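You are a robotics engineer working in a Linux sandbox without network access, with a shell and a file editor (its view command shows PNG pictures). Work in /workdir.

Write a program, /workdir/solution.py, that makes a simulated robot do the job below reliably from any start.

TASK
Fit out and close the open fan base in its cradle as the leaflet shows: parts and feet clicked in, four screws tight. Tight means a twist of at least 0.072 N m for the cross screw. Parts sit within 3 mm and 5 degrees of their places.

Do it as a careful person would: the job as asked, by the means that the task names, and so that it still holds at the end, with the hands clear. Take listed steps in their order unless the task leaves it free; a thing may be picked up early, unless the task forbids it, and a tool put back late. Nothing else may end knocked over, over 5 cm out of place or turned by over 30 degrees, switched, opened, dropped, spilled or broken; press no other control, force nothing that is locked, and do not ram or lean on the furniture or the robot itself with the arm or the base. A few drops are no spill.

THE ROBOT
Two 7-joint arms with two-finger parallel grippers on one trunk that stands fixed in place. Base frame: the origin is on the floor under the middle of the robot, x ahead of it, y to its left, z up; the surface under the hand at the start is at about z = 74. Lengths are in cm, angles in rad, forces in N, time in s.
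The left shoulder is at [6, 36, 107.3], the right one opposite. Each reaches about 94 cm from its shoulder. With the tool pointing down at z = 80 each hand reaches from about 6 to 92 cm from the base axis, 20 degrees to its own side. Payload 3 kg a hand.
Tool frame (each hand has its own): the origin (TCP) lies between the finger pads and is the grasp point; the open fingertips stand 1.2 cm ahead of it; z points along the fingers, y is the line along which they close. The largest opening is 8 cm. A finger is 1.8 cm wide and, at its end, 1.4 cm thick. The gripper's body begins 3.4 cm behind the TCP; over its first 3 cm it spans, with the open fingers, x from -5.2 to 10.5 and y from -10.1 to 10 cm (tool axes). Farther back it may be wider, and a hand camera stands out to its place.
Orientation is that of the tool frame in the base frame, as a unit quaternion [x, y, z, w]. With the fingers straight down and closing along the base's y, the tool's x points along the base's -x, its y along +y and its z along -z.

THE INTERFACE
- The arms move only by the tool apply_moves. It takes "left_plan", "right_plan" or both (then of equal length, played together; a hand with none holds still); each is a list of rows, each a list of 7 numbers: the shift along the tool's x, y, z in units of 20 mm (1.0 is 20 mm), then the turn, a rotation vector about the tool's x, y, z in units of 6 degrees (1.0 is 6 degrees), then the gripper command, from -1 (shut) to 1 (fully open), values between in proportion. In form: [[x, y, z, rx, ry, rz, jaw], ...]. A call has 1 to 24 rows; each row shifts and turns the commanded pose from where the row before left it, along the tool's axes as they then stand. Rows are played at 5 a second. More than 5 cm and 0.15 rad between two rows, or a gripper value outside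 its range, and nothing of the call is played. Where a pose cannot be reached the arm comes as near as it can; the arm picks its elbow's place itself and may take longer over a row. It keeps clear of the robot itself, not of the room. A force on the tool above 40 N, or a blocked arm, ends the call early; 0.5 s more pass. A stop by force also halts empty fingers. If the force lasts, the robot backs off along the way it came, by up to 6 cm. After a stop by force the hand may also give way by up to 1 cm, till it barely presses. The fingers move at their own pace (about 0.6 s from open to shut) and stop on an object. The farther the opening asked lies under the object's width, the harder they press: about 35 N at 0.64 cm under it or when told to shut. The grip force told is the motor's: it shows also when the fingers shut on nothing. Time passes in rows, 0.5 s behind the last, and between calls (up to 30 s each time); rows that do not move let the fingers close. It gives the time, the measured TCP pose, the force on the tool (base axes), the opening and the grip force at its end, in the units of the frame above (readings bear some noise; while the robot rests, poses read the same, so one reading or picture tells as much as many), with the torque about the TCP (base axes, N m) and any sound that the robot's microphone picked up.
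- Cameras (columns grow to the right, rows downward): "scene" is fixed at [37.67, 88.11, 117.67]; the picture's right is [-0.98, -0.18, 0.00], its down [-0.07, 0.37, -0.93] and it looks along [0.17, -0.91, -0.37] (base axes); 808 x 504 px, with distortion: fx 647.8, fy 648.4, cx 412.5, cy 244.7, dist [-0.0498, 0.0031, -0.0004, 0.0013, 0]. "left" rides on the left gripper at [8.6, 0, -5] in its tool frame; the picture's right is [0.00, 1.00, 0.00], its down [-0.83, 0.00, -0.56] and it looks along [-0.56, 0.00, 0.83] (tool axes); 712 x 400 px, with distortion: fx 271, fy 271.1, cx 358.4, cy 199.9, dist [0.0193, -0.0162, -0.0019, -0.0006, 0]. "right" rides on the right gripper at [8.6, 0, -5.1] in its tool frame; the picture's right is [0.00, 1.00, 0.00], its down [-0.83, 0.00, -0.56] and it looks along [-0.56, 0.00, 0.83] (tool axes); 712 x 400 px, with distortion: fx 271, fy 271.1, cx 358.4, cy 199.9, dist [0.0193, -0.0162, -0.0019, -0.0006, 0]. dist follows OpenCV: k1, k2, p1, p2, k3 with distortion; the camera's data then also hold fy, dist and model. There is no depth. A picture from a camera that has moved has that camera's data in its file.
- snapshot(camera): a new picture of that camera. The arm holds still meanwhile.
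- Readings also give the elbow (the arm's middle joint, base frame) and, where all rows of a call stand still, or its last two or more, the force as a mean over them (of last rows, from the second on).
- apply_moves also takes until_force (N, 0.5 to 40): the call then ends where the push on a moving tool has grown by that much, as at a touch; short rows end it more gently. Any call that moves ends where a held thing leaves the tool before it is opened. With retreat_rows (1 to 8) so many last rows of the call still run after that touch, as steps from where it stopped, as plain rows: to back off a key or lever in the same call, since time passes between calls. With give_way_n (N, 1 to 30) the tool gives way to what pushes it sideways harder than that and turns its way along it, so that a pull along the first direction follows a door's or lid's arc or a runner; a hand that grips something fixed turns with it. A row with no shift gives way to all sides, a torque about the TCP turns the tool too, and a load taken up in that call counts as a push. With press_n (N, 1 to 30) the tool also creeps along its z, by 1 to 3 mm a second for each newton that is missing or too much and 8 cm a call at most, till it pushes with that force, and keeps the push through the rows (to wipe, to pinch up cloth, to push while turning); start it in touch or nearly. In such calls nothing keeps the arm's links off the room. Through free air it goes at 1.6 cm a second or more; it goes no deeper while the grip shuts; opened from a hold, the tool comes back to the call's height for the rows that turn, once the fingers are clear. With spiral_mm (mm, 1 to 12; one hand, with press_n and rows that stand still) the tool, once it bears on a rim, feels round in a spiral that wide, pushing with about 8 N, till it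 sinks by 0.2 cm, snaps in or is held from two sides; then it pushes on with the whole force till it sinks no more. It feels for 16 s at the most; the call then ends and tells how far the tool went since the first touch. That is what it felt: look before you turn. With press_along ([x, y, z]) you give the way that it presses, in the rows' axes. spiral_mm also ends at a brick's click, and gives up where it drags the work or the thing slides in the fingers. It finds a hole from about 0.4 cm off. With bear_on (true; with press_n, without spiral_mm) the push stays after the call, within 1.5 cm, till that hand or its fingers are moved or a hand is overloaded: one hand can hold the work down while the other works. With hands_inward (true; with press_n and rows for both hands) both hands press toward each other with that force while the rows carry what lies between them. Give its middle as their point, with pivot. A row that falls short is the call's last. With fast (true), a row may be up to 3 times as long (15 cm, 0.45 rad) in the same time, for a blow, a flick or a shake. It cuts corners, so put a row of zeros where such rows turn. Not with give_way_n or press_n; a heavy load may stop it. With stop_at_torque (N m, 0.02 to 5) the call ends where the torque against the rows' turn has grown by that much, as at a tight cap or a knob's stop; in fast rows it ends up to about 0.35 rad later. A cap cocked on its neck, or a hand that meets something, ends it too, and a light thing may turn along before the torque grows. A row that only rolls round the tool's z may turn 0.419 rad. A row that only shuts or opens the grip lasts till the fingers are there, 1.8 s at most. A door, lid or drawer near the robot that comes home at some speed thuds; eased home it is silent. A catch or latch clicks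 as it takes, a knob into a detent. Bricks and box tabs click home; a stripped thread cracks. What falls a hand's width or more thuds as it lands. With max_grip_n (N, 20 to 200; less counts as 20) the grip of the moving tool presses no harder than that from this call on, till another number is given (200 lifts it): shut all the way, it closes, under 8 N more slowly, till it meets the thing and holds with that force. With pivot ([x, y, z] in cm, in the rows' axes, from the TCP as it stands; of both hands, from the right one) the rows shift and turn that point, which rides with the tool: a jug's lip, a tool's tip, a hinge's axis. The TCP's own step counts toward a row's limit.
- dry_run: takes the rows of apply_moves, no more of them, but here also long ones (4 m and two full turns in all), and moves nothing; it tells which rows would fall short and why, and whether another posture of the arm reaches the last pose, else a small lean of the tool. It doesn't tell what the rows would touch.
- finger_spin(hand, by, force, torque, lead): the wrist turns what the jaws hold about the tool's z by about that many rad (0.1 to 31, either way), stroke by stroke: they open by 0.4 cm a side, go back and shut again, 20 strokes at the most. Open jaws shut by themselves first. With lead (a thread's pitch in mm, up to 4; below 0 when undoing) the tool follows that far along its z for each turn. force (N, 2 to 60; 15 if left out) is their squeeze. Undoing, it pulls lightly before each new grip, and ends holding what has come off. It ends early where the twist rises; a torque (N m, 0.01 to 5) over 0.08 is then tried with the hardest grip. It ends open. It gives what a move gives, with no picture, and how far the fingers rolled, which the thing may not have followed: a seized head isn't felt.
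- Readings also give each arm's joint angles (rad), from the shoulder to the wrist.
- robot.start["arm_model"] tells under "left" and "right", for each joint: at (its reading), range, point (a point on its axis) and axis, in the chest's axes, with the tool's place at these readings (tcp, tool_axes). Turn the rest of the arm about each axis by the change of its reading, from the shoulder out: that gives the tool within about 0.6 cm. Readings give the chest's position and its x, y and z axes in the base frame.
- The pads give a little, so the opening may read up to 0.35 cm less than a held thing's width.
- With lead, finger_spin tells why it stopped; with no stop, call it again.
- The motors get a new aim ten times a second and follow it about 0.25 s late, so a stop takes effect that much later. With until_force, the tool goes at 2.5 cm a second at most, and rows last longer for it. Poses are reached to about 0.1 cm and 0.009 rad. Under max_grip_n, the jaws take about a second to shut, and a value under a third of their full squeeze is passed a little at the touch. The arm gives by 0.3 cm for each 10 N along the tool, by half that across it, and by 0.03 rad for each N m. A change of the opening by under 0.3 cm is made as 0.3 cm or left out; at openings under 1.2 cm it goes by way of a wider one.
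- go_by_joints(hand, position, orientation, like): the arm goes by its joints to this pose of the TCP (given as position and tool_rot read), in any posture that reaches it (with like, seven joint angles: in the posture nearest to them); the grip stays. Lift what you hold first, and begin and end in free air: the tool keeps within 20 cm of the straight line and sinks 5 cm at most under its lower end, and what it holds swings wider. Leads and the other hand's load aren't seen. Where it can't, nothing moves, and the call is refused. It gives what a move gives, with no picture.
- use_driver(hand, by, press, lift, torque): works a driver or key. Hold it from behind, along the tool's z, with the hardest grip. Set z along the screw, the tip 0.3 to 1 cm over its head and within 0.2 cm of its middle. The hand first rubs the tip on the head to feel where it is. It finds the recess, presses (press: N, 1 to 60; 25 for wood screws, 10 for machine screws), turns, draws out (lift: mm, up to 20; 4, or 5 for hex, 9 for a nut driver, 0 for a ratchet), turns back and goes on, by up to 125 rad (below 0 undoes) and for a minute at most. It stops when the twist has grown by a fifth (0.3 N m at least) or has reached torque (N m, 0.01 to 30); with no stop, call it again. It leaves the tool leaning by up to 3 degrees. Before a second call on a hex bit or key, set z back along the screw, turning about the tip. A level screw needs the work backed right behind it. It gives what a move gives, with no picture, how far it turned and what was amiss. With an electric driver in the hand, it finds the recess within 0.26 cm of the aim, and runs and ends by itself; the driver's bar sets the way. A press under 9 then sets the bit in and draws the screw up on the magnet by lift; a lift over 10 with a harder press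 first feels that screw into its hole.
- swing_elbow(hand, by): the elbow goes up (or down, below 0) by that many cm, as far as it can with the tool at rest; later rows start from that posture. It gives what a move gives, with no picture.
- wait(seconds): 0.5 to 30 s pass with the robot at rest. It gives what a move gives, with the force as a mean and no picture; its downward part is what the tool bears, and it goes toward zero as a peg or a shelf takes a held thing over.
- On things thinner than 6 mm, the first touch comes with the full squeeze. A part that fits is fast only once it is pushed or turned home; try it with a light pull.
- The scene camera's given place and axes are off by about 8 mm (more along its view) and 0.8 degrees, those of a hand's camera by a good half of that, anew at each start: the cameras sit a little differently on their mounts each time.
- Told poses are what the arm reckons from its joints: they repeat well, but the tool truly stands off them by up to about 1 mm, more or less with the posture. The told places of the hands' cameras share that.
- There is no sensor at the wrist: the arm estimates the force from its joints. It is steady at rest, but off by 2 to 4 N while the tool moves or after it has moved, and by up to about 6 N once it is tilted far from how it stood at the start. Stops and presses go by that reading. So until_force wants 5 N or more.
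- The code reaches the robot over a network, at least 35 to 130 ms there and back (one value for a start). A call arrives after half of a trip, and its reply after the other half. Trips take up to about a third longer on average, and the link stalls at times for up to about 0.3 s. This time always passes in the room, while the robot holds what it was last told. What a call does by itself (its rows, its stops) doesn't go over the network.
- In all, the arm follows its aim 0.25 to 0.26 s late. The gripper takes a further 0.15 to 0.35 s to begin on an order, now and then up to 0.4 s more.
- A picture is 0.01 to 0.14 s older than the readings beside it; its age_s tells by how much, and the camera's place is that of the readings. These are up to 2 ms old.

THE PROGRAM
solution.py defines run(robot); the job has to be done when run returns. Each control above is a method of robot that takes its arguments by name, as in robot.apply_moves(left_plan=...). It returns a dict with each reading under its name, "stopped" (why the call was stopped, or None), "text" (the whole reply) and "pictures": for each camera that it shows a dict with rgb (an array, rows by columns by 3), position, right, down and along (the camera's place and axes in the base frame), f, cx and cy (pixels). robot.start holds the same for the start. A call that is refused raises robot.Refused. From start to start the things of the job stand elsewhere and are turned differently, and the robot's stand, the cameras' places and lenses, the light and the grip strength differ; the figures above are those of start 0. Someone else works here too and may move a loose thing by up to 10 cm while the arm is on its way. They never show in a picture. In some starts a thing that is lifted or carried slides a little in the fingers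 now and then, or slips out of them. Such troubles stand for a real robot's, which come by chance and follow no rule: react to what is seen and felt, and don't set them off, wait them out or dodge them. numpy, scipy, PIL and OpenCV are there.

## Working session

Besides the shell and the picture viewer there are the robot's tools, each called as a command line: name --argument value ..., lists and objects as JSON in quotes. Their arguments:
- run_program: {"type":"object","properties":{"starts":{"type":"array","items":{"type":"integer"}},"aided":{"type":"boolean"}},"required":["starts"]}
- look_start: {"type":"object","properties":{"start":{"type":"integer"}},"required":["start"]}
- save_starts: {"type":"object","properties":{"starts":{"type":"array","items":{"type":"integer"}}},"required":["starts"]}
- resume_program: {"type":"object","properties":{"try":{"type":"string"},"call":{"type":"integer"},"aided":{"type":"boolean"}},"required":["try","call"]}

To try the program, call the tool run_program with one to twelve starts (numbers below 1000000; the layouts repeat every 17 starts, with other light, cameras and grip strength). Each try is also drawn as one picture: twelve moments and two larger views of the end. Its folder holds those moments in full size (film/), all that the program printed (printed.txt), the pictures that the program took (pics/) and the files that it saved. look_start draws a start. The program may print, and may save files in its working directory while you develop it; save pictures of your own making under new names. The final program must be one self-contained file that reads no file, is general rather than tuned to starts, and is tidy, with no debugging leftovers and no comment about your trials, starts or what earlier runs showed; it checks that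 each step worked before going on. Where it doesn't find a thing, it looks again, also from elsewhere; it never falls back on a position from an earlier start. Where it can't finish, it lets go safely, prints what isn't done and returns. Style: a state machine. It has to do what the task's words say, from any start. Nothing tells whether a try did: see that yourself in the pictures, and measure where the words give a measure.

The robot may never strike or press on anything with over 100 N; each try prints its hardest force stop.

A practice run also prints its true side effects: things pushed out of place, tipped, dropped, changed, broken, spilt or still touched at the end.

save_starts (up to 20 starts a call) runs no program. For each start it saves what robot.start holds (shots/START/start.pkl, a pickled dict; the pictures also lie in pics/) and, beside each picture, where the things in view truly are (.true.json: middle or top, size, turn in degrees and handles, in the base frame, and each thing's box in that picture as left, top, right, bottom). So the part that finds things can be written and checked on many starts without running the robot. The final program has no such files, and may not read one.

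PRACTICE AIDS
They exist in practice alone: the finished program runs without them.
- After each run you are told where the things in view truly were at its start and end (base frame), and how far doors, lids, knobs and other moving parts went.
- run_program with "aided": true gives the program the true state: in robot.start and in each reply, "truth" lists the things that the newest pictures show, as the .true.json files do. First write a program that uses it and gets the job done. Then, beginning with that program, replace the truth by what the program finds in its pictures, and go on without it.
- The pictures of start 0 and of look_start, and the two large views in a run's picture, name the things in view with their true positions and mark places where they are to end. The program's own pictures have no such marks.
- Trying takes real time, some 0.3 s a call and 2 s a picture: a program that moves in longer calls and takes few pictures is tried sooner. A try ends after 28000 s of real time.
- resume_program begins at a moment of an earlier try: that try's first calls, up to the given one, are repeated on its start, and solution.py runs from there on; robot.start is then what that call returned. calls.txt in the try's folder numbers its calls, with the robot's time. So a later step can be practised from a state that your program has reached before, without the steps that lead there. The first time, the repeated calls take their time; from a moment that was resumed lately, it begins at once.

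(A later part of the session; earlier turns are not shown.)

run_program --starts '[34,38,39,43,45,50]'

```text
start 34: the program ran to its end; ended at 1295 s after 812 calls; force stops 0; side effects: none; picture: runs/031_start34/film.png
truly, at the start (base frame, cm): hanger plate middle [77.2, 11.0, 74.6], turned -88.0 degrees; run capacitor middle [66.2, 35.2, 74.9], turned 99.0 degrees; speed switch middle [40.8, 10.6, 75.0], turned -137.0 degrees; terminal block middle [46.1, 19.6, 74.9], turned 15.0 degrees; cross screw middle [45.8, -16.2, 74.8], turned -137.0 degrees; cross screw middle [78.0, 11.7, 76.1], turned -107.0 degrees; cross screw middle [44.9, -8.1, 74.8], turned 162.0 degrees; cross screw middle [45.2, 8.5, 74.8], turned -24.0 degrees; rubber foot middle [76.3, 8.2, 75.1], turned 172.0 degrees; rubber foot middle [77.6, -5.3, 75.0], turned 141.0 degrees; rubber foot middle [73.2, -1.6, 75.0], turned 88.0 degrees; solder tube middle [61.0, 52.4, 87.2], turned -90.0 degrees; red screwdriver middle [57.7, -23.3, 75.5], turned -18.0 degrees; felt ring middle [52.5, -31.5, 74.7], turned -90.0 degrees; sleeve bush middle [58.5, -31.5, 74.7], turned -90.0 degrees; open fan base middle [59.0, 11.0, 77.5], turned -90.0 degrees
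truly, at the end (base frame, cm): hanger plate middle [59.0, 10.9, 80.3], turned -92.0 degrees; cross screw middle [56.7, 1.5, 79.4], turned 170.0 degrees; cross screw middle [61.7, 20.9, 79.4], turned -153.0 degrees; cross screw middle [56.7, 21.0, 79.4], turned 104.0 degrees; cross screw middle [60.7, 1.4, 79.4], turned -140.0 degrees; rubber foot middle [62.4, 5.3, 80.3], turned 142.0 degrees; rubber foot middle [55.2, 5.5, 80.3], turned 123.0 degrees; rubber foot middle [59.2, 19.2, 80.3], turned 85.0 degrees; solder tube middle [61.0, 52.4, 87.2], turned -90.0 degrees; fuse tube middle [61.0, 59.2, 86.2], turned -90.0 degrees; studded end shield middle [55.0, -42.0, 78.1], turned -84.0 degrees; felt ring middle [52.5, -31.5, 74.7], turned -90.0 degrees; front end shield middle [55.0, -72.0, 75.5], turned -98.0 degrees; sleeve bush middle [58.5, -31.5, 74.7], turned -90.0 degrees; wound stator middle [67.5, -42.0, 75.9], turned -95.0 degrees
Done: parts, plate and feet are in and the screws are tight.
END 11 ['tight', 'tight', 'tight', 'tight'] t 1294

start 38: the program ran to its end; ended at 1673 s after 1061 calls; force stops 0; side effects: none; picture: runs/031_start38/film.png
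truly, at the start (base frame, cm): hanger plate middle [77.2, 1.0, 74.6], turned -88.0 degrees; run capacitor middle [41.6, -8.4, 74.9], turned 157.0 degrees; speed switch middle [42.1, 19.4, 75.0], turned 78.0 degrees; terminal block middle [54.7, 26.2, 74.9], turned -119.0 degrees; cross screw middle [43.7, -1.6, 74.8], turned -75.0 degrees; cross screw middle [78.1, -15.8, 74.8], turned -125.0 degrees; cross screw middle [60.5, -13.9, 74.3], turned 10.0 degrees; cross screw middle [78.2, 3.5, 74.9], turned -76.0 degrees; rubber foot middle [54.3, -15.2, 75.2], turned 135.0 degrees; rubber foot middle [46.6, -8.1, 74.9], turned -164.0 degrees; rubber foot middle [69.9, -16.2, 75.0], turned -104.0 degrees; felt ring middle [52.5, -41.5, 74.7], turned -90.0 degrees; sleeve bush middle [58.5, -41.5, 74.7], turned -90.0 degrees; shaft spacer middle [64.5, -41.5, 74.6], turned -90.0 degrees; red screwdriver middle [74.0, -29.9, 75.5], turned -10.0 degrees; studded end shield middle [55.0, -52.0, 78.1], turned -84.0 degrees
truly, at the end (base frame, cm): hanger plate middle [59.0, 1.2, 80.3], turned -92.0 degrees; cross screw middle [60.8, -8.3, 79.4], turned -159.0 degrees; cross screw middle [61.8, 11.2, 79.4], turned -176.0 degrees; cross screw middle [56.8, -8.2, 79.4], turned -175.0 degrees; cross screw middle [56.8, 11.3, 79.4], turned -137.0 degrees; rubber foot middle [55.3, -4.2, 80.3], turned 130.0 degrees; rubber foot middle [59.3, 9.5, 80.3], turned -34.0 degrees; rubber foot middle [62.5, -4.4, 80.3], turned -87.0 degrees; checked towel middle [41.1, 69.5, 83.6], its own corners [[27.0, 51.7, 83.6], [55.0, 51.8, 83.6], [54.3, 87.2, 83.6], [27.4, 87.4, 83.6]], 99% lying open; fuse tube middle [61.0, 49.2, 86.2], turned -90.0 degrees; solder tube middle [61.0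, 42.4, 87.2], turned -90.0 degrees; round capacitor middle [61.0, 56.0, 86.9], turned -90.0 degrees; oil bottle middle [61.0, 62.8, 89.0], turned -90.0 degrees; studded end shield middle [55.0, -52.0, 78.1], turned -84.0 degrees; copper wire reel middle [61.0, 69.1, 86.0], turned -90.0 degrees; felt ring middle [52.5, -41.5, 74.7], turned -90.0 degrees
search: not found: screw
Done: parts, plate and feet are in and the screws are tight.
END 11 ['tight', 'tight', 'tight', 'tight'] t 1671

start 39: the program ran to its end; ended at 1266 s after 776 calls; force stops 1, the hardest at 40 N; side effects: none; picture: runs/031_start39/film.png
truly, at the start (base frame, cm): hanger plate middle [76.8, -8.3, 74.6], turned -92.0 degrees; run capacitor middle [62.1, 16.6, 74.9], turned 33.0 degrees; speed switch middle [78.0, 16.7, 75.0], turned -148.0 degrees; terminal block middle [58.8, 9.2, 74.9], turned 33.0 degrees; cross screw middle [44.7, -25.1, 74.8], turned -79.0 degrees; cross screw middle [79.7, -8.5, 74.9], turned -109.0 degrees; cross screw middle [48.2, -14.7, 74.8], turned -127.0 degrees; cross screw middle [70.4, -24.0, 74.8], turned -48.0 degrees; rubber foot middle [44.5, -6.6, 75.0], turned 71.0 degrees; rubber foot middle [47.7, -28.9, 75.0], turned -126.0 degrees; rubber foot middle [76.8, -16.6, 75.1], turned 58.0 degrees; solder tube middle [61.0, 32.4, 87.2], turned -90.0 degrees; open fan base middle [59.0, -9.0, 77.5], turned -90.0 degrees; red screwdriver middle [66.7, -42.4, 75.5], turned -23.0 degrees; felt ring middle [52.5, -51.5, 74.7], turned -90.0 degrees; sleeve bush middle [58.5, -51.5, 74.7], turned -90.0 degrees
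truly, at the end (base frame, cm): hanger plate middle [59.0, -9.0, 80.3], turned -92.0 degrees; cross screw middle [60.7, -18.5, 79.4], turned 168.0 degrees; cross screw middle [56.8, 1.1, 79.4], turned -162.0 degrees; cross screw middle [56.7, -18.4, 79.4], turned -113.0 degrees; cross screw middle [61.8, 1.0, 79.4], turned -92.0 degrees; rubber foot middle [59.3, -0.7, 80.3], turned 68.0 degrees; rubber foot middle [62.5, -14.6, 80.3], turned -111.0 degrees; rubber foot middle [55.3, -14.4, 80.3], turned 43.0 degrees; felt ring middle [52.5, -51.5, 74.7], turned -90.0 degrees; studded end shield middle [55.0, -62.0, 78.1], turned -84.0 degrees; sleeve bush middle [58.5, -51.5, 74.7], turned -90.0 degrees; shaft spacer middle [64.5, -51.5, 74.6], turned -90.0 degrees; red screwdriver middle [66.8, -42.3, 75.5], turned -24.0 degrees
Done: parts, plate and feet are in and the screws are tight.
END 11 ['tight', 'tight', 'tight', 'tight'] t 1265

start 43: the program ran to its end; ended at 1214 s after 753 calls; force stops 0; side effects: none; picture: runs/031_start43/film.png
truly, at the start (base frame, cm): hanger plate middle [81.5, -4.7, 74.6], turned -87.0 degrees; run capacitor middle [45.4, -10.5, 74.9], turned -88.0 degrees; speed switch middle [47.3, 19.4, 75.0], turned 18.0 degrees; terminal block middle [65.6, 15.0, 74.9], turned -118.0 degrees; cross screw middle [80.1, -14.9, 74.9], turned -49.0 degrees; cross screw middle [53.6, 5.0, 74.8], turned -170.0 degrees; cross screw middle [75.4, -8.5, 74.8], turned 88.0 degrees; cross screw middle [82.2, 5.5, 74.9], turned -13.0 degrees; rubber foot middle [66.8, -18.9, 75.0], turned 3.0 degrees; rubber foot middle [53.9, -22.9, 75.0], turned 73.0 degrees; rubber foot middle [78.5, -8.6, 75.1], turned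 76.0 degrees; solder tube middle [66.0, 37.4, 87.2], turned -90.0 degrees; fuse tube middle [66.0, 44.2, 86.2], turned -90.0 degrees; red screwdriver middle [67.8, -37.1, 75.5], turned 0.0 degrees; felt ring middle [57.5, -46.5, 74.7], turned -90.0 degrees; sleeve bush middle [63.5, -46.5, 74.7], turned -90.0 degrees
truly, at the end (base frame, cm): hanger plate middle [64.0, -4.1, 80.3], turned -92.0 degrees; cross screw middle [61.8, 6.2, 79.4], turned -74.0 degrees; cross screw middle [66.8, 6.0, 79.4], turned 164.0 degrees; cross screw middle [65.6, -13.5, 79.4], turned 66.0 degrees; cross screw middle [64.8, 3.9, 80.1], turned 124.0 degrees; rubber foot middle [66.8, -18.9, 75.0], turned 3.0 degrees; rubber foot middle [53.9, -22.9, 75.0], turned 73.0 degrees; rubber foot middle [43.0, 7.9, 75.0], turned 75.0 degrees; checked towel middle [46.1, 64.5, 83.6], its own corners [[32.0, 46.7, 83.6], [60.0, 46.8, 83.6], [59.3, 82.2, 83.6], [32.4, 82.4, 83.6]], 99% lying open; solder tube middle [66.0, 37.4, 87.2], turned -90.0 degrees; round capacitor middle [66.0, 51.0, 86.9], turned -90.0 degrees; oil bottle middle [66.0, 57.8, 89.0], turned -90.0 degrees; fuse tube middle [66.0, 44.2, 86.2], turned -90.0 degrees; copper wire reel middle [66.0, 64.1, 86.0], turned -90.0 degrees; tape roll middle [66.0, 70.9, 84.4], turned -90.0 degrees
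set_screw: the screw is not where it was
search: not found: screw
search: not found: screw
search: the right arm stopped: out of reach
recover: the right arm stopped: out of reach
search: the right arm stopped: out of reach
recover: the right arm stopped: out of reach
search: the right arm stopped: out of reach
recover: the right arm stopped: out of reach
search: the right arm stopped: out of reach
recover: the right arm stopped: out of reach
park: the right arm stopped: out of reach
Not done: a screw is down, not tight; a screw is down, not tight; a screw is down, not tight; a screw is out, not tight; a foot is not in; a foot is not in; a foot is not in
END 7 ['down', 'down', 'down', 'out'] t 1214

start 45: the program ran to its end; ended at 1457 s after 857 calls; force stops 0; side effects: none; picture: runs/031_start45/film.png
truly, at the start (base frame, cm): hanger plate middle [82.3, 11.4, 74.6], turned -89.0 degrees; run capacitor middle [49.7, 9.5, 74.9], turned -60.0 degrees; speed switch middle [63.2, 31.8, 75.0], turned 169.0 degrees; terminal block middle [51.3, 30.3, 74.9], turned 113.0 degrees; cross screw middle [76.4, 10.7, 74.9], turned -48.0 degrees; cross screw middle [48.2, -5.0, 74.8], turned 36.0 degrees; cross screw middle [53.8, -9.0, 74.8], turned -122.0 degrees; cross screw middle [87.0, 7.4, 74.9], turned -128.0 degrees; rubber foot middle [63.4, -16.8, 74.9], turned -102.0 degrees; rubber foot middle [79.3, 7.1, 75.1], turned 52.0 degrees; rubber foot middle [81.4, -9.2, 75.0], turned 72.0 degrees; red screwdriver middle [68.9, -22.5, 75.5], turned -20.0 degrees; felt ring middle [57.5, -31.5, 74.7], turned -90.0 degrees; sleeve bush middle [63.5, -31.5, 74.7], turned -90.0 degrees; shaft spacer middle [69.5, -31.5, 74.6], turned -90.0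 degrees; open fan base middle [64.0, 11.0, 77.5], turned -90.0 degrees
truly, at the end (base frame, cm): hanger plate middle [64.0, 11.0, 80.3], turned -89.0 degrees; cross screw middle [66.2, 21.1, 79.4], turned -67.0 degrees; cross screw middle [62.2, 1.5, 79.4], turned 68.0 degrees; cross screw middle [61.2, 21.0, 79.4], turned -174.0 degrees; cross screw middle [66.2, 1.6, 79.4], turned -90.0 degrees; rubber foot middle [63.4, -16.8, 74.9], turned -102.0 degrees; rubber foot middle [43.2, -10.2, 75.0], turned 51.0 degrees; rubber foot middle [81.4, -9.2, 75.0], turned 72.0 degrees; solder tube middle [66.0, 52.4, 87.2], turned -90.0 degrees; fuse tube middle [66.0, 59.2, 86.2], turned -90.0 degrees; round capacitor middle [66.0, 66.0, 86.9], turned -90.0 degrees; checked towel middle [46.1, 79.5, 83.6], its own corners [[32.0, 61.7, 83.6], [60.0, 61.8, 83.6], [59.3, 97.2, 83.6], [32.4, 97.4, 83.6]], 99% lying open; studded end shield middle [60.0, -42.0, 78.1], turned -84.0 degrees; oil bottle middle [66.0, 72.8, 89.0], turned -90.0 degrees; felt ring middle [57.5, -31.5, 74.7], turned -90.0 degrees
tighten: the screwdriver did not meet the bench
tighten: the screwdriver did not meet the bench
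tighten: the screwdriver did not meet the bench
tighten: the screwdriver did not meet the bench
tighten: the screwdriver did not meet the bench
tighten: the screwdriver did not meet the bench
return_driver: the screwdriver did not meet the bench
return_driver: the screwdriver did not meet the bench
return_driver: the screwdriver did not meet the bench
return_driver: the screwdriver did not meet the bench
return_driver: the screwdriver did not meet the bench
return_driver: the screwdriver did not meet the bench
Not done: a screw is down, not tight; a screw is down, not tight; a foot is not in; a foot is not in; a foot is not in
END 8 ['tight', 'tight', 'down', 'down'] t 1456

start 50: the program ran to its end; ended at 1322 s after 796 calls; force stops 0; side effects: fb driver is still touched; picture: runs/031_start50/film.png
truly, at the start (base frame, cm): hanger plate middle [76.7, 3.3, 74.6], turned -91.0 degrees; run capacitor middle [51.9, 24.8, 74.9], turned 10.0 degrees; speed switch middle [67.4, 22.6, 75.0], turned 48.0 degrees; terminal block middle [43.5, 15.7, 74.9], turned 96.0 degrees; cross screw middle [71.8, 6.0, 74.9], turned -174.0 degrees; cross screw middle [48.2, -6.8, 74.8], turned 4.0 degrees; cross screw middle [64.3, -14.4, 74.8], turned -86.0 degrees; cross screw middle [53.1, -13.4, 74.8], turned 157.0 degrees; rubber foot middle [44.8, -22.3, 75.0], turned 135.0 degrees; rubber foot middle [74.5, -0.2, 75.1], turned -134.0 degrees; rubber foot middle [47.9, 6.7, 75.0], turned -154.0 degrees; red screwdriver middle [65.1, -31.1, 75.5], turned -22.0 degrees; solder tube middle [61.0, 42.4, 87.2], turned -90.0 degrees; felt ring middle [52.5, -41.5, 74.7], turned -90.0 degrees; sleeve bush middle [58.5, -41.5, 74.7], turned -90.0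 degrees; open fan base middle [59.0, 1.0, 77.5], turned -90.0 degrees
truly, at the end (base frame, cm): hanger plate middle [59.0, 1.2, 80.3], turned -92.0 degrees; cross screw middle [56.9, 11.3, 79.4], turned 121.0 degrees; cross screw middle [61.9, 11.1, 79.4], turned -146.0 degrees; cross screw middle [60.6, -8.3, 79.4], turned -45.0 degrees; rubber foot middle [44.8, -22.3, 75.0], turned 135.0 degrees; rubber foot middle [47.9, 6.7, 75.0], turned -154.0 degrees; red screwdriver middle [61.1, -9.5, 84.0], turned 38.0 degrees; open fan base middle [59.0, 1.1, 77.5], turned -92.0 degrees; felt ring middle [52.5, -41.5, 74.7], turned -90.0 degrees; sleeve bush middle [58.5, -41.5, 74.7], turned -90.0 degrees; shaft spacer middle [64.5, -41.5, 74.6], turned -90.0 degrees; checked towel middle [41.1, 69.5, 83.6], its own corners [[27.0, 51.7, 83.6], [55.0, 51.8, 83.6], [54.3, 87.2, 83.6], [27.4, 87.4, 83.6]], 99% lying open; fuse tube middle [61.0, 49.2, 86.2], turned -90.0 degrees; solder tube middle [61.0, 42.4, 87.2], turned -90.0 degrees; round capacitor middle [61.0, 56.0, 86.9], turned -90.0 degrees; black bush cover middle [71.0, -41.5, 75.0], turned 90.0 degrees
set_screw: the screw did not go into its hole
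solution.py:909: UserWarning: Gimbal lock detected. Setting third angle to zero since it is not possible to uniquely determine all angles.
  self.sync()
return_driver: the screwdriver did not turn in the fingers
return_driver: the screwdriver was not made out in the fingers
return_driver: row 23 steps farther than a row can; nothing moved
return_driver: the right arm stopped: out of reach
recover: the right arm stopped: out of reach
return_driver: the right arm stopped: out of reach
recover: the right arm stopped: out of reach
return_driver: the right arm stopped: out of reach
recover: the right arm stopped: out of reach
set_down: the right arm stopped: out of reach
park: the right arm stopped: out of reach
Not done: a foot is not in; a foot is not in; a foot is not in
END 8 ['tight', 'tight', 'tight', 'tight'] t 1322
```

```bash
cd /workdir; cat dev/l.sh; grep -n "STATE\|TROUBLE\|!" runs/031_start43/log.txt | tail -60
```

```text
#!/bin/bash
# l.sh RUN from to [extra grep -v pattern]
awk -v a=$2 -v b=$3 '$1+0>=a && $1+0<=b' /workdir/runs/$1/log.txt | grep -v -E "locate|recheck follow| roll |recheck take|settle|touch False . tcp.*tip None${4:+|$4}" | sed -E "$([ -z "$M" ] && echo 's/ M\[[^]]*\]//;') s/  */ /g; s/\[ /[/g; s/ \]/]/g; s/^([0-9]+) t[0-9]+/\1/" | cut -c1-170
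1:0 t0 STATE find_cradle cpu 0
2:2 t0 STATE search cpu 1
35:89 t147 STATE fit_part cpu 27
49:113 t183   ! ['heard: snap'] None
52:116 t187 STATE fit_part cpu 28
66:143 t226   ! ['heard: snap'] None
69:146 t229 STATE fit_part cpu 30
80:168 t274 STATE fit_part cpu 32
94:192 t307   ! ['heard: snap'] None
97:195 t311 STATE fit_plate cpu 34
98:195 t311 STATE make_room cpu 34
108:219 t358 STATE fit_plate cpu 37
109:219 t358 STATE make_room cpu 37
124:243 t392 STATE fit_plate cpu 39
125:243 t392 STATE make_room cpu 39
140:270 t427 STATE fit_plate cpu 41
155:300 t466 STATE set_screw cpu 43
171:324 t499 STATE run_down cpu 46
187:376 t598 STATE set_screw cpu 47
218:421 t654 STATE run_down cpu 50
234:473 t752 STATE set_screw cpu 50
250:500 t790 STATE run_down cpu 54
266:552 t887 STATE set_screw cpu 54
268:552 t887 TROUBLE the screw is not where it was ['r tcp [66.68  6.05 82.58] tip None F[1.  0.  0.1] M[0.16 0.13 0.07] w0.00']
269:554 t890 STATE search cpu 54
289:611 t983 TROUBLE not found: screw ['r tcp [ 62.42 -14.35  82.4 ] tip None F[ 1.  -0.7  0.4] M[0.16 0.26 0.13] w7.98']
290:612 t985 STATE search cpu 65
306:679 t1097 TROUBLE not found: screw ['r tcp [ 68.57 -11.91  85.01] tip None F[ 1.4 -0.8 -0.1] M[0.19 0.24 0.  ] w7.98']
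307:680 t1099 STATE search cpu 76
318:745 t1208   ! ['right hand out of reach, approached as far as the arm can: row 6 (row 6: the arm would meet the other arm; short by 1.0 cm and 0.0 rad)'] None
319:745 t1208 TROUBLE the right arm stopped: out of reach ['r tcp [32.8  29.39 86.46] tip None F[ 2.8 -0.7  0.3] M[0.24 0.35 0.1 ] w7.98']
320:746 t1208   ! ['right hand out of reach, approached as far as the arm can: row 1 (row 1: the arm would meet the other arm; short by 2.0 cm and 0.0 rad)'] None
321:746 t1208 STATE search cpu 86
322:747 t1209   ! ['right hand out of reach, approached as far as the arm can: row 1 (row 1: the arm would meet the other arm; short by 0.3 cm and 0.0 rad)'] None
323:747 t1209 TROUBLE the right arm stopped: out of reach ['r tcp [32.8  29.38 86.47] tip None F[ 2.7 -0.7  0.2] M[0.23 0.29 0.13] w7.98']
324:748 t1210   ! ['right hand out of reach, approached as far as the arm can: row 1 (row 1: the arm would meet the other arm; short by 2.0 cm and 0.0 rad)'] None
325:748 t1210 STATE search cpu 86
326:749 t1211   ! ['right hand out of reach, approached as far as the arm can: row 1 (row 1: the arm would meet the other arm; short by 0.4 cm and 0.0 rad)'] None
327:749 t1211 TROUBLE the right arm stopped: out of reach ['r tcp [32.8  29.37 86.47] tip None F[ 2.6 -0.5  0.2] M[0.21 0.28 0.12] w7.98']
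328:750 t1212   ! ['right hand out of reach, approached as far as the arm can: row 1 (row 1: the arm would meet the other arm; short by 2.0 cm and 0.0 rad)'] None
329:750 t1212 STATE search cpu 86
330:751 t1212   ! ['right hand out of reach, approached as far as the arm can: row 1 (row 1: the arm would meet the other arm; short by 0.4 cm and 0.0 rad)'] None
331:751 t1212 TROUBLE the right arm stopped: out of reach ['r tcp [32.8  29.38 86.47] tip None F[ 2.6 -0.6  0. ] M[0.22 0.29 0.13] w7.98']
332:752 t1213   ! ['right hand out of reach, approached as far as the arm can: row 1 (row 1: the arm would meet the other arm; short by 2.0 cm and 0.0 rad)'] None
333:753 t1214   ! ['right hand out of reach, approached as far as the arm can: row 1 (row 1: the arm would meet the other arm; short by 0.4 cm and 0.0 rad)'] None
```

```bash
cd /workdir; grep -n "STATE\|TROUBLE\|!" runs/031_start45/log.txt | tail -45 | cut -c1-200; grep -n "STATE\|TROUBLE\|!" runs/031_start50/log.txt | tail -50 | cut -c1-250
```

```text
135:257 t410 STATE make_room cpu 32
144:276 t444 STATE fit_plate cpu 35
145:276 t444 STATE make_room cpu 35
160:303 t484 STATE fit_plate cpu 36
161:303 t484 STATE make_room cpu 36
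172:322 t520 STATE fit_plate cpu 39
187:354 t563 STATE set_screw cpu 40
203:381 t602 STATE run_down cpu 44
217:425 t693   ! [] stopped in row 8 (left hand): the held thing left the tool; the commanded pose is now the measured one
220:431 t704 STATE set_screw cpu 44
244:469 t758 STATE run_down cpu 48
260:519 t861 STATE set_screw cpu 49
276:546 t901 STATE run_down cpu 53
292:599 t1004 STATE set_screw cpu 53
303:618 t1043 STATE set_screw cpu 64
327:656 t1098 STATE run_down cpu 68
343:708 t1202 STATE take_driver cpu 68
352:727 t1239 STATE tighten cpu 70
359:738 t1262 STATE tighten cpu 71
383:760 t1292 STATE tighten cpu 71
407:784 t1320 STATE tighten cpu 72
410:786 t1324 STATE tighten cpu 73
415:790 t1335 TROUBLE the screwdriver did not meet the bench ['l tcp [59.38 -4.81 93.35] tip [59.62 -4.81 75.71] F[-0.5  0.7  1.4] M[0.08 0.12 0.19] w3.31']
416:791 t1336 STATE tighten cpu 73
421:795 t1343 TROUBLE the screwdriver did not meet the bench ['l tcp [59.53 -4.98 93.32] tip [59.56 -4.91 75.67] F[0.2 1.1 0. ] M[-0.14  0.17  0.25] w3.31']
422:796 t1344 STATE tighten cpu 74
427:800 t1350 TROUBLE the screwdriver did not meet the bench ['l tcp [59.71 -4.82 93.31] tip [59.67 -4.71 75.67] F[-0.9  1.8  1.6] M[-0.09 -0.02 -0.06] w3.31']
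428:801 t1351 STATE tighten cpu 74
433:805 t1358 TROUBLE the screwdriver did not meet the bench ['l tcp [59.63 -4.81 93.31] tip [59.64 -4.79 75.67] F[-0.1 -0.3 -0.4] M[ 0.11  0.   -0.07] w3.31']
434:806 t1359 STATE tighten cpu 75
439:810 t1366 TROUBLE the screwdriver did not meet the bench ['l tcp [59.59 -4.88 93.32] tip [59.6  -4.73 75.68] F[-1.4  1.5  1.2] M[0.04 0.17 0.05] w3.31']
440:811 t1367 STATE tighten cpu 75
445:815 t1374 TROUBLE the screwdriver did not meet the bench ['l tcp [59.69 -4.82 93.31] tip [59.67 -4.77 75.67] F[0.3 1.5 0.7] M[-0.15 -0.06  0.3 ] w3.31']
446:816 t1374 STATE return_driver cpu 76
451:820 t1384 TROUBLE the screwdriver did not meet the bench ['l tcp [ 55.02 -10.06  93.97] tip [55.12 -9.98 76.33] F[0.2 0.5 3. ] M[ 0.03 -0.06  0.11] w3.31']
452:821 t1385 STATE return_driver cpu 76
457:825 t1391 TROUBLE the screwdriver did not meet the bench ['l tcp [ 55.01 -10.1   93.98] tip [ 55.05 -10.02  76.34] F[-0.3  0.9  1.1] M[-0.18  0.08  0.17] w3.31']
458:826 t1392 STATE return_driver cpu 77
463:830 t1398 TROUBLE the screwdriver did not meet the bench ['l tcp [ 55.13 -10.21  93.97] tip [ 55.16 -10.06  76.33] F[-0.2  1.8  1.8] M[-0.2  -0.14 -0.01] w3.31']
464:831 t1398 STATE return_driver cpu 78
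469:835 t1404 TROUBLE the screwdriver did not meet the bench ['l tcp [54.93 -9.97 93.97] tip [55.15 -9.85 76.33] F[-1.3  0.1  1. ] M[ 0.05 -0.16 -0.04] w3.31']
470:836 t1405 STATE return_driver cpu 78
475:840 t1411 TROUBLE the screwdriver did not meet the bench ['l tcp [ 55.1 -10.   94. ] tip [ 55.12 -10.06  76.36] F[-1.7  0.   1.1] M[-0.03 -0.11  0.01] w3.31']
476:841 t1412 STATE return_driver cpu 79
481:845 t1418 TROUBLE the screwdriver did not meet the bench ['l tcp [55.05 -9.98 93.99] tip [55.12 -9.96 76.35] F[-0.1  0.9  1.5] M[ 0.12 -0.04 -0.09] w3.31']
1:0 t0 STATE find_cradle cpu 0
2:2 t0 STATE search cpu 1
16:43 t82 STATE fit_part cpu 17
31:71 t131   ! ['heard: snap'] None
34:74 t135 STATE fit_part cpu 19
49:100 t186   ! ['heard: snap'] None
52:103 t191 STATE fit_part cpu 20
67:132 t237   ! ['heard: snap'] None
70:135 t241 STATE fit_plate cpu 22
71:135 t241 STATE make_room cpu 22
80:156 t282 STATE fit_plate cpu 26
81:156 t282 STATE make_room cpu 26
96:183 t322 STATE fit_plate cpu 29
112:216 t377 STATE set_screw cpu 31
192:315 t491 TROUBLE the screw did not go into its hole ['l tcp [61.1  -8.37 83.56] tip [61.   -8.28 81.44] F[ 1.  -0.8 -0.1] M[0.07 0.05 0.08] w0.81']
193:316 t492 STATE put_back cpu 37
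202:328 t509 STATE set_screw cpu 37
219:357 t560 STATE run_down cpu 40
235:408 t661 STATE set_screw cpu 41
251:435 t700 STATE run_down cpu 45
267:486 t800 STATE set_screw cpu 45
283:511 t841 STATE run_down cpu 49
299:563 t944 STATE set_screw cpu 49
323:598 t1001 STATE run_down cpu 53
339:650 t1106 STATE take_driver cpu 53
346:665 t1129 STATE tighten cpu 54
353:677 t1155 STATE tighten cpu 55
376:701 t1190 STATE tighten cpu 56
394:719 t1212 STATE tighten cpu 57
416:739 t1237 STATE tighten cpu 57
448:771 t1274 STATE return_driver cpu 58
455:781 t1294 TROUBLE the screwdriver did not turn in the fingers ['r tcp [ 54.64 -15.64  95.4 ] tip [54.45 -3.87 82.  ] F[-2.  -3.9 -0.4] M[ 0.29 -0.04  0.18] w3.15']
456:782 t1295 STATE return_driver cpu 59
460:785 t1307 TROUBLE the screwdriver was not made out in the fingers ['r tcp [ 54.33 -14.92  95.3 ] tip [ 54.63 -14.66  77.47] F[-0.8  3.5 -1.6] M[-0.1   0.   -0.57] w2.48']
461:786 t1308 STATE return_driver cpu 59
463:786 t1308 TROUBLE row 23 steps farther than a row can; nothing moved ['r tcp [ 54.35 -14.92  97.34] tip [ 54.63 -14.68  79.5 ] F[-0.7  3.1 -1.8] M[ 0.11  0.08 -0.64] w2.48']
464:787 t1309 STATE return_driver cpu 60
466:788 t1314   ! ['right hand out of reach, approached as far as the arm can: row 18 (row 18: joint 5 at its end (1 is at the shoulder); short by 0.0 cm and 0.07 rad)'] None
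467:788 t1314 TROUBLE the right arm stopped: out of reach ['r tcp [ 54.34 -14.93  95.41] tip [40.4  -8.51 86.32] F[-3.   1.8 -2.4] M[ 0.01 -0.06 -0.65] w2.48']
468:789 t1315   ! ['right hand out of reach, approached as far as the arm can: row 1 (row 1: joint 5 at its end (1 is at the shoulder); short by 1.8 cm and 0.0 rad)'] None
469:789 t1315 STATE return_driver cpu 60
471:790 t1316   ! ['right hand out of reach, approached as far as the arm can: row 2 (row 2: joint 5 at its end (1 is at the shoulder); short by 0.2 cm and 0.087 rad)'] None
472:790 t1316 TROUBLE the right arm stopped: out of reach ['r tcp [ 54.36 -14.9   95.64] tip [40.42 -8.48 86.55] F[-3.5  1.5 -2.2] M[-0.09 -0.15 -0.74] w2.48']
473:791 t1317   ! ['right hand out of reach, approached as far as the arm can: row 1 (row 1: joint 5 at its end (1 is at the shoulder); short by 1.7 cm and 0.0 rad)'] None
474:791 t1317 STATE return_driver cpu 60
476:792 t1318   ! ['right hand out of reach, approached as far as the arm can: row 2 (row 2: joint 5 at its end (1 is at the shoulder); short by 0.4 cm and 0.087 rad)'] None
477:792 t1318 TROUBLE the right arm stopped: out of reach ['r tcp [ 54.27 -14.77  96.  ] tip [40.36 -8.35 86.86] F[-2.   2.5 -2.7] M[ 0.   -0.29 -0.64] w2.48']
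478:793 t1319   ! ['right hand out of reach, approached as far as the arm can: row 1 (row 1: joint 5 at its end (1 is at the shoulder); short by 1.8 cm and 0.0 rad)'] None
479:794 t1321   ! ['right hand out of reach, approached as far as the arm can: row 6 (row 6: joint 5 at its end (1 is at the shoulder); short by 0.2 cm and 0.087 rad)'] None
480:795 t1322   ! ['right hand out of reach, approached as far as the arm can: row 2 (row 2: joint 5 at its end (1 is at the shoulder); short by 0.5 cm and 0.07 rad)'] None
```

```bash
cd /workdir; dev/l.sh 031_start43 195 300; echo ...; dev/l.sh 031_start43 376 425 | head -50; echo ...;  dev/l.sh 031_start43 550 745
```

```text
195 STATE fit_plate cpu 34
195 STATE make_room cpu 34
201 inspect foot True [78.43 -8.63 75.29] r[0.9 0. 0.] tilt 0
201 plan shift r cost 4.1 lean 0 spin 195 pick [78.43 -8.63 76.19] [196. -0. 0.] open 2.8 hold [0. 0. 0.9] -> [43. 8. 74.] [195. 0. 0.] tilt 0
204 elbow [-4.9, 30.6, 137.6]
214 took foot 1.61 [-0.05 0. 0.84] z[0. 0.]
217 touch True r tcp [42.96 7.98 76.02] tip [42.93 7.97 74.02] F[1.1 0.9 2.4] w1.61
219 STATE fit_plate cpu 37
219 STATE make_room cpu 37
225 inspect screw True [75.36 -8.48 74.85] r[-6.8 0. 0.] tilt 0
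225 plan plan_racking r cost 1.9 lean 0 spin 180 pick [75.36 -8.48 76.18] [173. -0. 0.] open 2.0 hold [0. 0. 1.33] -> [62.5 -23.3 75.7] [180. 0. 0.] tilt 0
231 took screw 0.81 [-0. 0. 1.21] z[0. 0.]
233 touch True r tcp [63.87 -23.2 77.99] tip [63.86 -23.19 75.98] F[1.2 -0.5 2.5] w0.81
236 load 0.70 [-0. 0. 1.27] z[0. 0.] -> [-0.03 0. 1.27] z[0. 0.6] 
236 spot 236 hole [-0.05 0.02 0.]
241 touch True r tcp [62.46 -23.26 77.26] tip [62.43 -23.27 75.19] F[1.7 0.4 2.] w0.81
241 offer [62.43 -23.24 75.92] sunk 0.73
243 STATE fit_plate cpu 39
243 STATE make_room cpu 39
249 inspect screw True [80.11 -14.85 74.93] r[2.4 0. 0.] tilt 0
249 plan plan_racking r cost 1.9 lean 0 spin 180 pick [80.11 -14.85 76.25] [182. -0. 0.] open 2.0 hold [0. 0. 1.33] -> [66.5 -23.3 75.7] [180. 0. 0.] tilt 0
258 took screw 0.78 [-0.01 0. 1.18] z[0. 0.]
260 touch True r tcp [67.96 -23.29 77.92] tip [67.95 -23.3 75.94] F[1.7 -1.1 1.8] w0.76
263 load 0.73 [-0.01 -0. 1.2] z[0. 0.] -> [0.02 -0.01 1.2] z[0. 1.6] 
263 spot 263 hole [-0.02 -0. 0.]
268 touch True r tcp [66.52 -23.23 77.22] tip [66.54 -23.26 75.22] F[1.8 0. 1.5] w0.76
268 offer [66.46 -23.26 75.92] sunk 0.70
270 STATE fit_plate cpu 41
276 inspect plate True [81.52 -4.62 74.12] r[2.6 0. 0.] tilt 0
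276 plan fit_plate r cost 4.3 lean -12 spin 180 pick [81.72 -4.16 75.69] [183. -12. 0.] open 4.4 hold [-0.55 0.45 1.48] -> [63.9 -4.1 79.8] [180. -12. 0.] tilt 0
280 base [278, 280] 4 [64.09 -4.01] -0.2
289 took plate 3.17 [-0.57 0.45 1.52] z[12. -0.]
291 load 0.85 [-0.57 0.45 1.52] z[12. -0.] -> [-0.56 0.51 1.57] z[12.1 -0.] 
294 touch True r tcp [64.33 -3.56 81.45] tip [64.1 -4.07 79.7] F[0.6 0. -1.9] w3.17
294 offer [64.09 -4.01 79.9] sunk 0.20
300 recheck fit_plate [298, 300] plate 0.88 d [-0.04 0.06 -0.] [64.07 -4.01 79.79] r[-0.1 0.1 -0.1]
300 STATE set_screw cpu 43
...
376 STATE set_screw cpu 47
382 inspect screw True [66.58 -23.18 76.01] r[-2. 0. 0.] tilt 0
382 plan fill_hole r cost 2.7 lean 0 spin 330 pick [66.58 -23.18 77.38] [-32. -0. 0.] open 2.0 hold [0. 0. 1.38] -> [61.7 6.1 79.1] [-30. 0. 0.] tilt 0
390 took screw 0.78 [-0.02 0. 1.3] z[0. 0.]
392 touch True r tcp [61.69 4.73 81.89] tip [61.71 4.72 79.79] F[1.7 -0.3 1.4] w0.78
395 load 0.74 [-0.02 0. 1.34] z[0. 0.] -> [-0.07 0.01 1.34] z[-0. 0.4] 
395 base [395] 3 [63.99 -3.72] -0.5
395 spot 395 eye [0.08 -0.04 0.]
400 touch True r tcp [61.61 6.53 81.9] tip [61.66 6.53 79.76] F[1.5 -0.9 1.7] w0.78
400 offer [61.66 6.38 79.75] sunk -0.01
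403 touch True r tcp [61.52 5.04 81.89] tip [61.59 5.02 79.75] F[1.1 0.1 2.] w0.78
406 load 0.73 [-0.07 0.01 1.34] z[-0. 0.4] -> [-0.08 0.01 1.34] z[-0. 0.3] 
406 base [406] 3 [63.97 -3.68] -0.4
406 spot 406 eye [0.1 -0.05 0.]
411 touch True r tcp [61.5 6.52 81.91] tip [61.58 6.5 79.77] F[2.2 -0.1 1.7] w0.78
411 offer [61.63 6.41 79.75] sunk -0.02
414 load 0.73 [-0.08 0.01 1.34] z[-0. 0.3] -> [-0.08 0.01 1.34] z[-0. 0.2] 
414 base [414] 3 [64.07 -3.81] -0.9
414 spot 414 eye [0.07 -0.03 0.]
419 touch True r tcp [61.75 6.33 81.16] tip [61.84 6.29 79.02] F[0.4 0. 1.6] w0.78
419 offer [61.8 6.31 79.75] sunk 0.73
421 STATE run_down cpu 50
423 base [423] 2 [64.08 -3.86] -1.3
423 recheck find_head [423] screw head 0.44 d [-0.07 0.03 -0.] [61.73 6.34 79.9] r[-1.3 -0. -0.]
...
551 touch True r tcp [66.74 6.06 81.44] tip None F[1.4 -0.1 1.5] w0.00
552 STATE set_screw cpu 54
552 inspect screw False [91.59 -22.83 76.75] r[-110.7 -0. 80.2] tilt 80
552 TROUBLE the screw is not where it was ['r tcp [66.68 6.05 82.58] tip None F[1. 0. 0.1] w0.00']
554 STATE search cpu 54
567 found screw 1 [(0.47, [91.0, 3.0, 75.9]), (0.4, [89.9, 13.5, 74.9]), (0.29, [90.4, -27.1, 74.4]), (0.38, [70.6, -16.4, 75.6])]
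567 inspect screw False [91. 2.98 75.88] r[-87.3 -0.1 80.3] tilt 80
570 elbow [-2.28, -25.71, 137.22]
583 inspect screw False [89.88 13.47 74.95] r[-1.8 0.2 0.1] tilt 0
586 elbow [-5.19, 31.29, 137.61]
599 inspect screw False [90.37 -27.12 74.37] r[-97.2 0.1 80.4] tilt 80
611 inspect screw False [70.6 -16.37 75.58] r[70.8 0. 79.8] tilt 80
611 TROUBLE not found: screw ['r tcp [62.42 -14.35 82.4] tip None F[1. -0.7 0.4] w7.98']
612 STATE search cpu 65
640 elbow [-2.18, -25.69, 137.2]
652 found screw 1 [(0.37, [66.3, 9.1, 75.6]), (0.36, [57.0, 26.3, 74.4]), (0.24, [90.8, -12.9, 75.8]), (0.27, [69.9, -4.9, 80.3])]
658 inspect screw False [66.34 9.11 75.57] r[172.9 -0.1 80.2] tilt 80
664 inspect screw False [57. 26.31 74.38] r[99.1 0. 80.2] tilt 80
666 elbow [-3.42, 27.5, 137.39]
673 inspect screw False [90.79 -12.86 75.83] r[-89.7 -0. 80.4] tilt 80
679 inspect screw False [69.92 -4.91 80.27] r[69.5 -0. 80.1] tilt 80
679 TROUBLE not found: screw ['r tcp [68.57 -11.91 85.01] tip None F[1.4 -0.8 -0.1] w7.98']
680 STATE search cpu 76
708 elbow [-2.1, -25.29, 137.1]
720 found screw 1 [(0.35, [66.7, 28.3, 74.4]), (0.3, [38.6, 29.2, 74.4]), (0.24, [90.5, 0.8, 75.8]), (0.24, [75.8, -44.7, 76.6])]
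732 inspect screw False [66.68 28.25 74.37] r[-61.7 0. 80.3] tilt 80
740 elbow [-3.52, 27.58, 137.39]
745 ! ['right hand out of reach, approached as far as the arm can: row 6 (row 6: the arm would meet the other arm; short by 1.0 cm and 0.0 rad)'] None
745 TROUBLE the right arm stopped: out of reach ['r tcp [32.8 29.39 86.46] tip None F[2.8 -0.7 0.3] w7.98']
```

```bash
cd /workdir; dev/l.sh 031_start45 708 800 press; echo; dev/l.sh 031_start50 650 786 press
```

```text
708 STATE take_driver cpu 68
710 elbow [-3.3, 27.52, 137.38]
716 inspect screwdriver True [67.71 -21.99 75.33] r[-109.8 -1. 86.5] tilt 87
718 elbow [-4.2, -29.1, 137.6]
727 took screwdriver 3.34 [-5.73 -0. 2.64] z[72. 0.]
727 STATE tighten cpu 70
727 swivel (array([59. , 26.54, 74.]), np.float64(-89.79297891100224)) to 0
730 load 0.74 [-5.73 -0. 2.64] z[72. 0.] -> [-5.76 -0.03 2.55] z[71.6 -0.1] 
732 touch True l tcp [59.11 26.01 91.91] tip [58.99 26.59 74.44] F[0. -0.8 2.3] w3.34
738 load 0.68 [0.31 -0.03 6.48] z[-0. -0.1] -> [0.11 0.02 6.48] z[0.8 -0.] SLID
738 STATE tighten cpu 71
740 load 0.68 [0.11 0.02 6.48] z[0.8 -0.] -> [0.06 0.01 6.48] z[1.1 0.1] 
740 recheck tighten [740] screwdriver 0.68 d [-0.04 -0.01 -0.] [0.01 0.01 6.48] r[-105. 0.5 -178.6]
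740 base [740] 1 [64.07 10.98] -1.8
740 recheck find_head [740] screw head 0.60 d [-0.07 -0.02 -0.] [61.82 21.15 79.42] r[-1.8 -0. -0.]
743 touch True l tcp [61.97 21.25 98.32] tip [61.84 21.13 80.64] F[-0.6 0. 0.3] w3.27
760 STATE tighten cpu 71
762 load 0.67 [0.01 0.01 6.48] z[1.5 0.2] -> [0. 0.02 6.48] z[1.6 -0.] 
762 recheck tighten [762] screwdriver 0.67 d [-0.02 0.01 0.] [-0.01 0.03 6.48] r[-105. 0.3 -178.3]
762 base [762] 3 [64.04 10.92] -2.4
762 recheck find_head [762] screw head 0.55 d [-0.01 -0. 0.] [65.63 1.44 79.42] r[-2.4 0. -0.]
767 touch True l tcp [65.94 1.54 98.35] tip [65.72 1.42 80.67] F[-0.6 1.4 1.] w3.27
784 STATE tighten cpu 72
786 load 0.39 [-0.01 0.03 6.48] z[1.7 -0.1] -> [-1.54 0.13 6.26] z[15.2 0.1] SLID
786 STATE tighten cpu 73
786 swivel (array([59.62, -4.76, 74.]), np.float64(-89.79297891100225)) to 0
788 load 0.42 [-1.54 0.13 6.26] z[15.2 0.1] -> [-1.62 0.2 6.24] z[15.2 0.1] 
790 touch True l tcp [59.38 -4.81 93.35] tip [59.62 -4.81 75.71] F[-0.5 0.7 1.4] w3.31
790 TROUBLE the screwdriver did not meet the bench ['l tcp [59.38 -4.81 93.35] tip [59.62 -4.81 75.71] F[-0.5 0.7 1.4] w3.31']
791 STATE tighten cpu 73
791 swivel (array([59.62, -4.76, 74.]), np.float64(-89.79297891100225)) to 0
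793 load 0.41 [-1.62 0.2 6.24] z[15.2 0.1] -> [-1.62 0.12 6.24] z[15.4 0.3] 
795 touch True l tcp [59.53 -4.98 93.32] tip [59.56 -4.91 75.67] F[0.2 1.1 0.] w3.31
795 TROUBLE the screwdriver did not meet the bench ['l tcp [59.53 -4.98 93.32] tip [59.56 -4.91 75.67] F[0.2 1.1 0.] w3.31']
796 STATE tighten cpu 74
796 swivel (array([59.62, -4.76, 74.]), np.float64(-89.79297891100225)) to 0
798 load 0.44 [-1.62 0.12 6.24] z[15.4 0.3] -> [-1.64 0.09 6.23] z[15.6 0.4] 
800 touch True l tcp [59.71 -4.82 93.31] tip [59.67 -4.71 75.67] F[-0.9 1.8 1.6] w3.31
800 TROUBLE the screwdriver did not meet the bench ['l tcp [59.71 -4.82 93.31] tip [59.67 -4.71 75.67] F[-0.9 1.8 1.6] w3.31']

650 STATE take_driver cpu 53
656 inspect screwdriver True [63.95 -30.66 75.28] r[-111.9 -0.9 86.5] tilt 87
665 took screwdriver 3.26 [-6.27 0. 0.25] z[90. -0.]
665 STATE tighten cpu 54
665 swivel (array([64.53, -14.79, 74.]), np.float64(-89.94484130570316)) to 0
668 load 0.78 [-6.27 0. 0.25] z[90. -0.] -> [-6.26 0.02 0.27] z[90.1 0.1] 
671 touch True r tcp [64.54 -15.09 91.81] tip [64.54 -14.85 74.35] F[1.3 2.3 -1.4] w3.26
677 load 0.65 [-0.01 0.02 6.56] z[-0. 0.1] -> [-0.26 0.03 6.18] z[0.1 0.1] SLID
677 STATE tighten cpu 55
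680 load 0.73 [-0.26 0.03 6.18] z[0.1 0.1] -> [-0.3 0.04 6.29] z[1. 0.3] 
680 recheck tighten [680] screwdriver 0.71 d [0.03 -0. 0.] [-0.27 0.04 6.29] r[-90. 0.3 -179.3]
680 base [680] 3 [58.99 1.12] -2.4
680 recheck find_head [680] screw head 0.64 d [-0.03 -0.05 0.] [56.89 11.29 79.42] r[-2.4 -0. 0.]
685 touch True r tcp [57.12 11.44 97.78] tip [56.95 11.3 80.29] F[0.2 1.9 2.] w3.15
701 STATE tighten cpu 56
703 load 0.74 [-0.27 0.04 6.29] z[0.7 0.3] -> [-0.21 0.02 6.72] z[0.9 0.3] SLID
703 recheck tighten [703] screwdriver 0.74 d [0. 0. 0.] [-0.21 0.02 6.72] r[-89.9 0.2 -179.1]
703 base [703] 3 [59.01 1.18] -2.3
703 recheck find_head [703] screw head 0.39 d [-0.03 -0.01 0.] [60.59 -8.31 79.42] r[-2.3 -0. 0.]
708 touch True r tcp [60.64 -8.04 98.26] tip [60.65 -8.35 80.34] F[0.1 0.1 0.8] w3.15
719 STATE tighten cpu 57
721 load 0.78 [-0.21 0.02 6.72] z[0.9 0.2] -> [-0.22 0.05 6.72] z[0.7 0.1] 
721 recheck tighten [721] screwdriver 0.77 d [0.02 0. 0.] [-0.2 0.05 6.73] r[-89.9 0.1 -179.5]
721 base [721] 3 [59. 1.18] -2.4
721 recheck find_head [721] screw head 0.56 d [0.02 -0.01 -0.] [61.94 11.18 79.42] r[-2.4 0. -0.]
724 touch True r tcp [62.03 11.3 98.24] tip [61.86 11.14 80.31] F[-2. -1.1 -0.3] w3.15
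739 STATE tighten cpu 57
741 load 0.74 [-0.2 0.05 6.73] z[0.5 0.1] -> [-0.22 0.03 6.98] z[1.7 0.3] SLID
741 recheck tighten [741] screwdriver 0.74 d [0. -0.01 -0.] [-0.22 0.02 6.97] r[-89.9 0.3 -178.6]
741 base [741] 3 [58.99 1.16] -2.3
741 recheck find_head [741] screw head 0.59 d [-0.02 -0.04 0.] [56.6 -8.19 79.42] r[-2.3 -0. 0.]
746 touch True r tcp [56.59 -7.94 98.77] tip [56.62 -8.13 80.59] F[-0.7 0.8 1.6] w3.11
771 STATE return_driver cpu 58
771 swivel (array([54.53, -14.8 , 74.]), np.float64(90.05515869429682)) to -80
773 load 0.75 [-0.22 0.02 6.97] z[1.4 0.3] -> [-0.23 0.05 6.98] z[1.4 0.1] 
775 touch True r tcp [54.42 -14.88 92.61] tip [54.49 -14.84 74.43] F[-1.5 0.3 2.7] w3.11
781 load 0.70 [-6.59 0.05 1.4] z[80. 0.1] -> [-5.71 0.17 -3.39] z[121.9 -0.] SLID
781 TROUBLE the screwdriver did not turn in the fingers ['r tcp [54.64 -15.64 95.4] tip [54.45 -3.87 82.] F[-2. -3.9 -0.4] w3.15']
782 STATE return_driver cpu 59
782 swivel (array([54.53, -14.8 , 74.]), np.float64(-89.94484130570318)) to -80
785 load 0.20 [-5.71 0.17 -3.39] z[121.9 -0.] -> [-5.7 0.3 -3.41] z[121.8 0.1] 
785 TROUBLE the screwdriver was not made out in the fingers ['r tcp [54.33 -14.92 95.3] tip [54.63 -14.66 77.47] F[-0.8 3.5 -1.6] w2.48']
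786 STATE return_driver cpu 59
786 swivel (array([54.53, -14.8 , 74.]), np.float64(-89.94484130570318)) to -80
786 TROUBLE row 23 steps farther than a row can; nothing moved ['r tcp [54.35 -14.92 97.34] tip [54.63 -14.68 79.5] F[-0.7 3.1 -1.8] w2.48']
```

```bash
cd /workdir; dev/l.sh 031_start43 0 89; cat dev/p.py; python3 dev/p.py 031_start45 2 1 762 786 788 793; cp /tmp/a.png /tmp/a45.png;  python3 dev/p.py 031_start50 2 1 741 773 781 785; cp /tmp/a.png /tmp/a50.png
```

```text
0 STATE find_cradle cpu 0
2 STATE search cpu 1
4 elbow [-7.21, 36.5, 137.2]
19 elbow [-2.71, -26.11, 137.2]
31 found plate 1 [(0.84, [81.5, -4.7, 74.1])]
31 found screwdriver 1 [(0.64, [66.5, -37.0, 75.4])]
31 found capacitor 1 [(0.81, [45.3, -10.2, 74.9])]
31 found terminal block 1 [(0.61, [65.6, 15.1, 74.9])]
31 found switch 1 [(0.78, [47.3, 19.4, 75.0])]
31 found foot 3 [(0.88, [78.5, -8.6, 75.3]), (0.7, [53.9, -22.9, 75.2]), (0.47, [66.8, -19.2, 74.9]), (0.37, [75.8, -44.6, 75.0]), (0.25, [38.7, 28.0, 75.1]), (0.24, [90.
34 elbow [-2.8, 26.3, 137.2]
40 inspect foot True [66.87 -19.15 74.91] r[0.5 0.2 95.4] tilt 95
40 found screw 4 [(0.57, [53.6, 5.0, 74.8]), (0.41, [75.3, -8.5, 74.8]), (0.36, [80.1, -14.9, 74.9]), (0.33, [71.1, 8.9, 75.5]), (0.33, [57.0, 9.0, 75.5]), (0.3, [71.2, -
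47 inspect screw True [75.35 -8.5 74.86] r[0.2 0. 0.] tilt 0
53 inspect screw True [80.13 -14.87 74.95] r[2.2 0. 0.] tilt 0
59 inspect screw False [71.06 8.93 75.55] r[-11.3 0. 80.4] tilt 80
65 inspect screw False [57.01 8.95 75.53] r[-6.4 -0.1 80.5] tilt 81
77 inspect screw False [71.18 -16.92 75.54] r[-158.5 0. 80.] tilt 80
89 inspect screw True [91.59 -22.83 76.75] r[-110.7 -0. 80.2] tilt 80
89 STATE fit_part cpu 27
# p.py RUN cols scale n...   (call numbers of snapshots) -> /tmp/a.png
import sys,glob,os,pickle,cv2,numpy as np
d=glob.glob('/workdir/runs/'+sys.argv[1])[0]; cols=int(sys.argv[2]); k=float(sys.argv[3])
L=pickle.load(open(d+'/views.pkl','rb'))
fs=[f for f in sorted(glob.glob(d+'/pics/*.png'),key=lambda f:int(os.path.basename(f).split('_')[0])) if not os.path.basename(f).startswith('000') and 'scene' not in f]
F={l['n']:f for l,f in zip(L,fs)}; ims=[]
for a in sys.argv[4:]:
    n,_,b=a.partition(':'); im=cv2.imread(F[int(n)])
    if b=='c': b='256,130,456,330'
    if b: x0,y0,x1,y1=map(int,b.split(',')); im=im[y0:y1,x0:x1]
    im=cv2.resize(im,None,fx=k,fy=k,interpolation=cv2.INTER_CUBIC if k>1 else cv2.INTER_AREA); cv2.putText(im,n,(3,14),0,.5,(0,255,255),1,cv2.LINE_AA); ims.append(im)
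h=max(i.shape[0] for i in ims); w=max(i.shape[1] for i in ims); out=np.zeros((h*-(-len(ims)//cols),w*cols,3),np.uint8)
for j,i in enumerate(ims): out[j//cols*h:j//cols*h+i.shape[0],j%cols*w:j%cols*w+i.shape[1]]=i
cv2.imwrite('/tmp/a.png',out)
```

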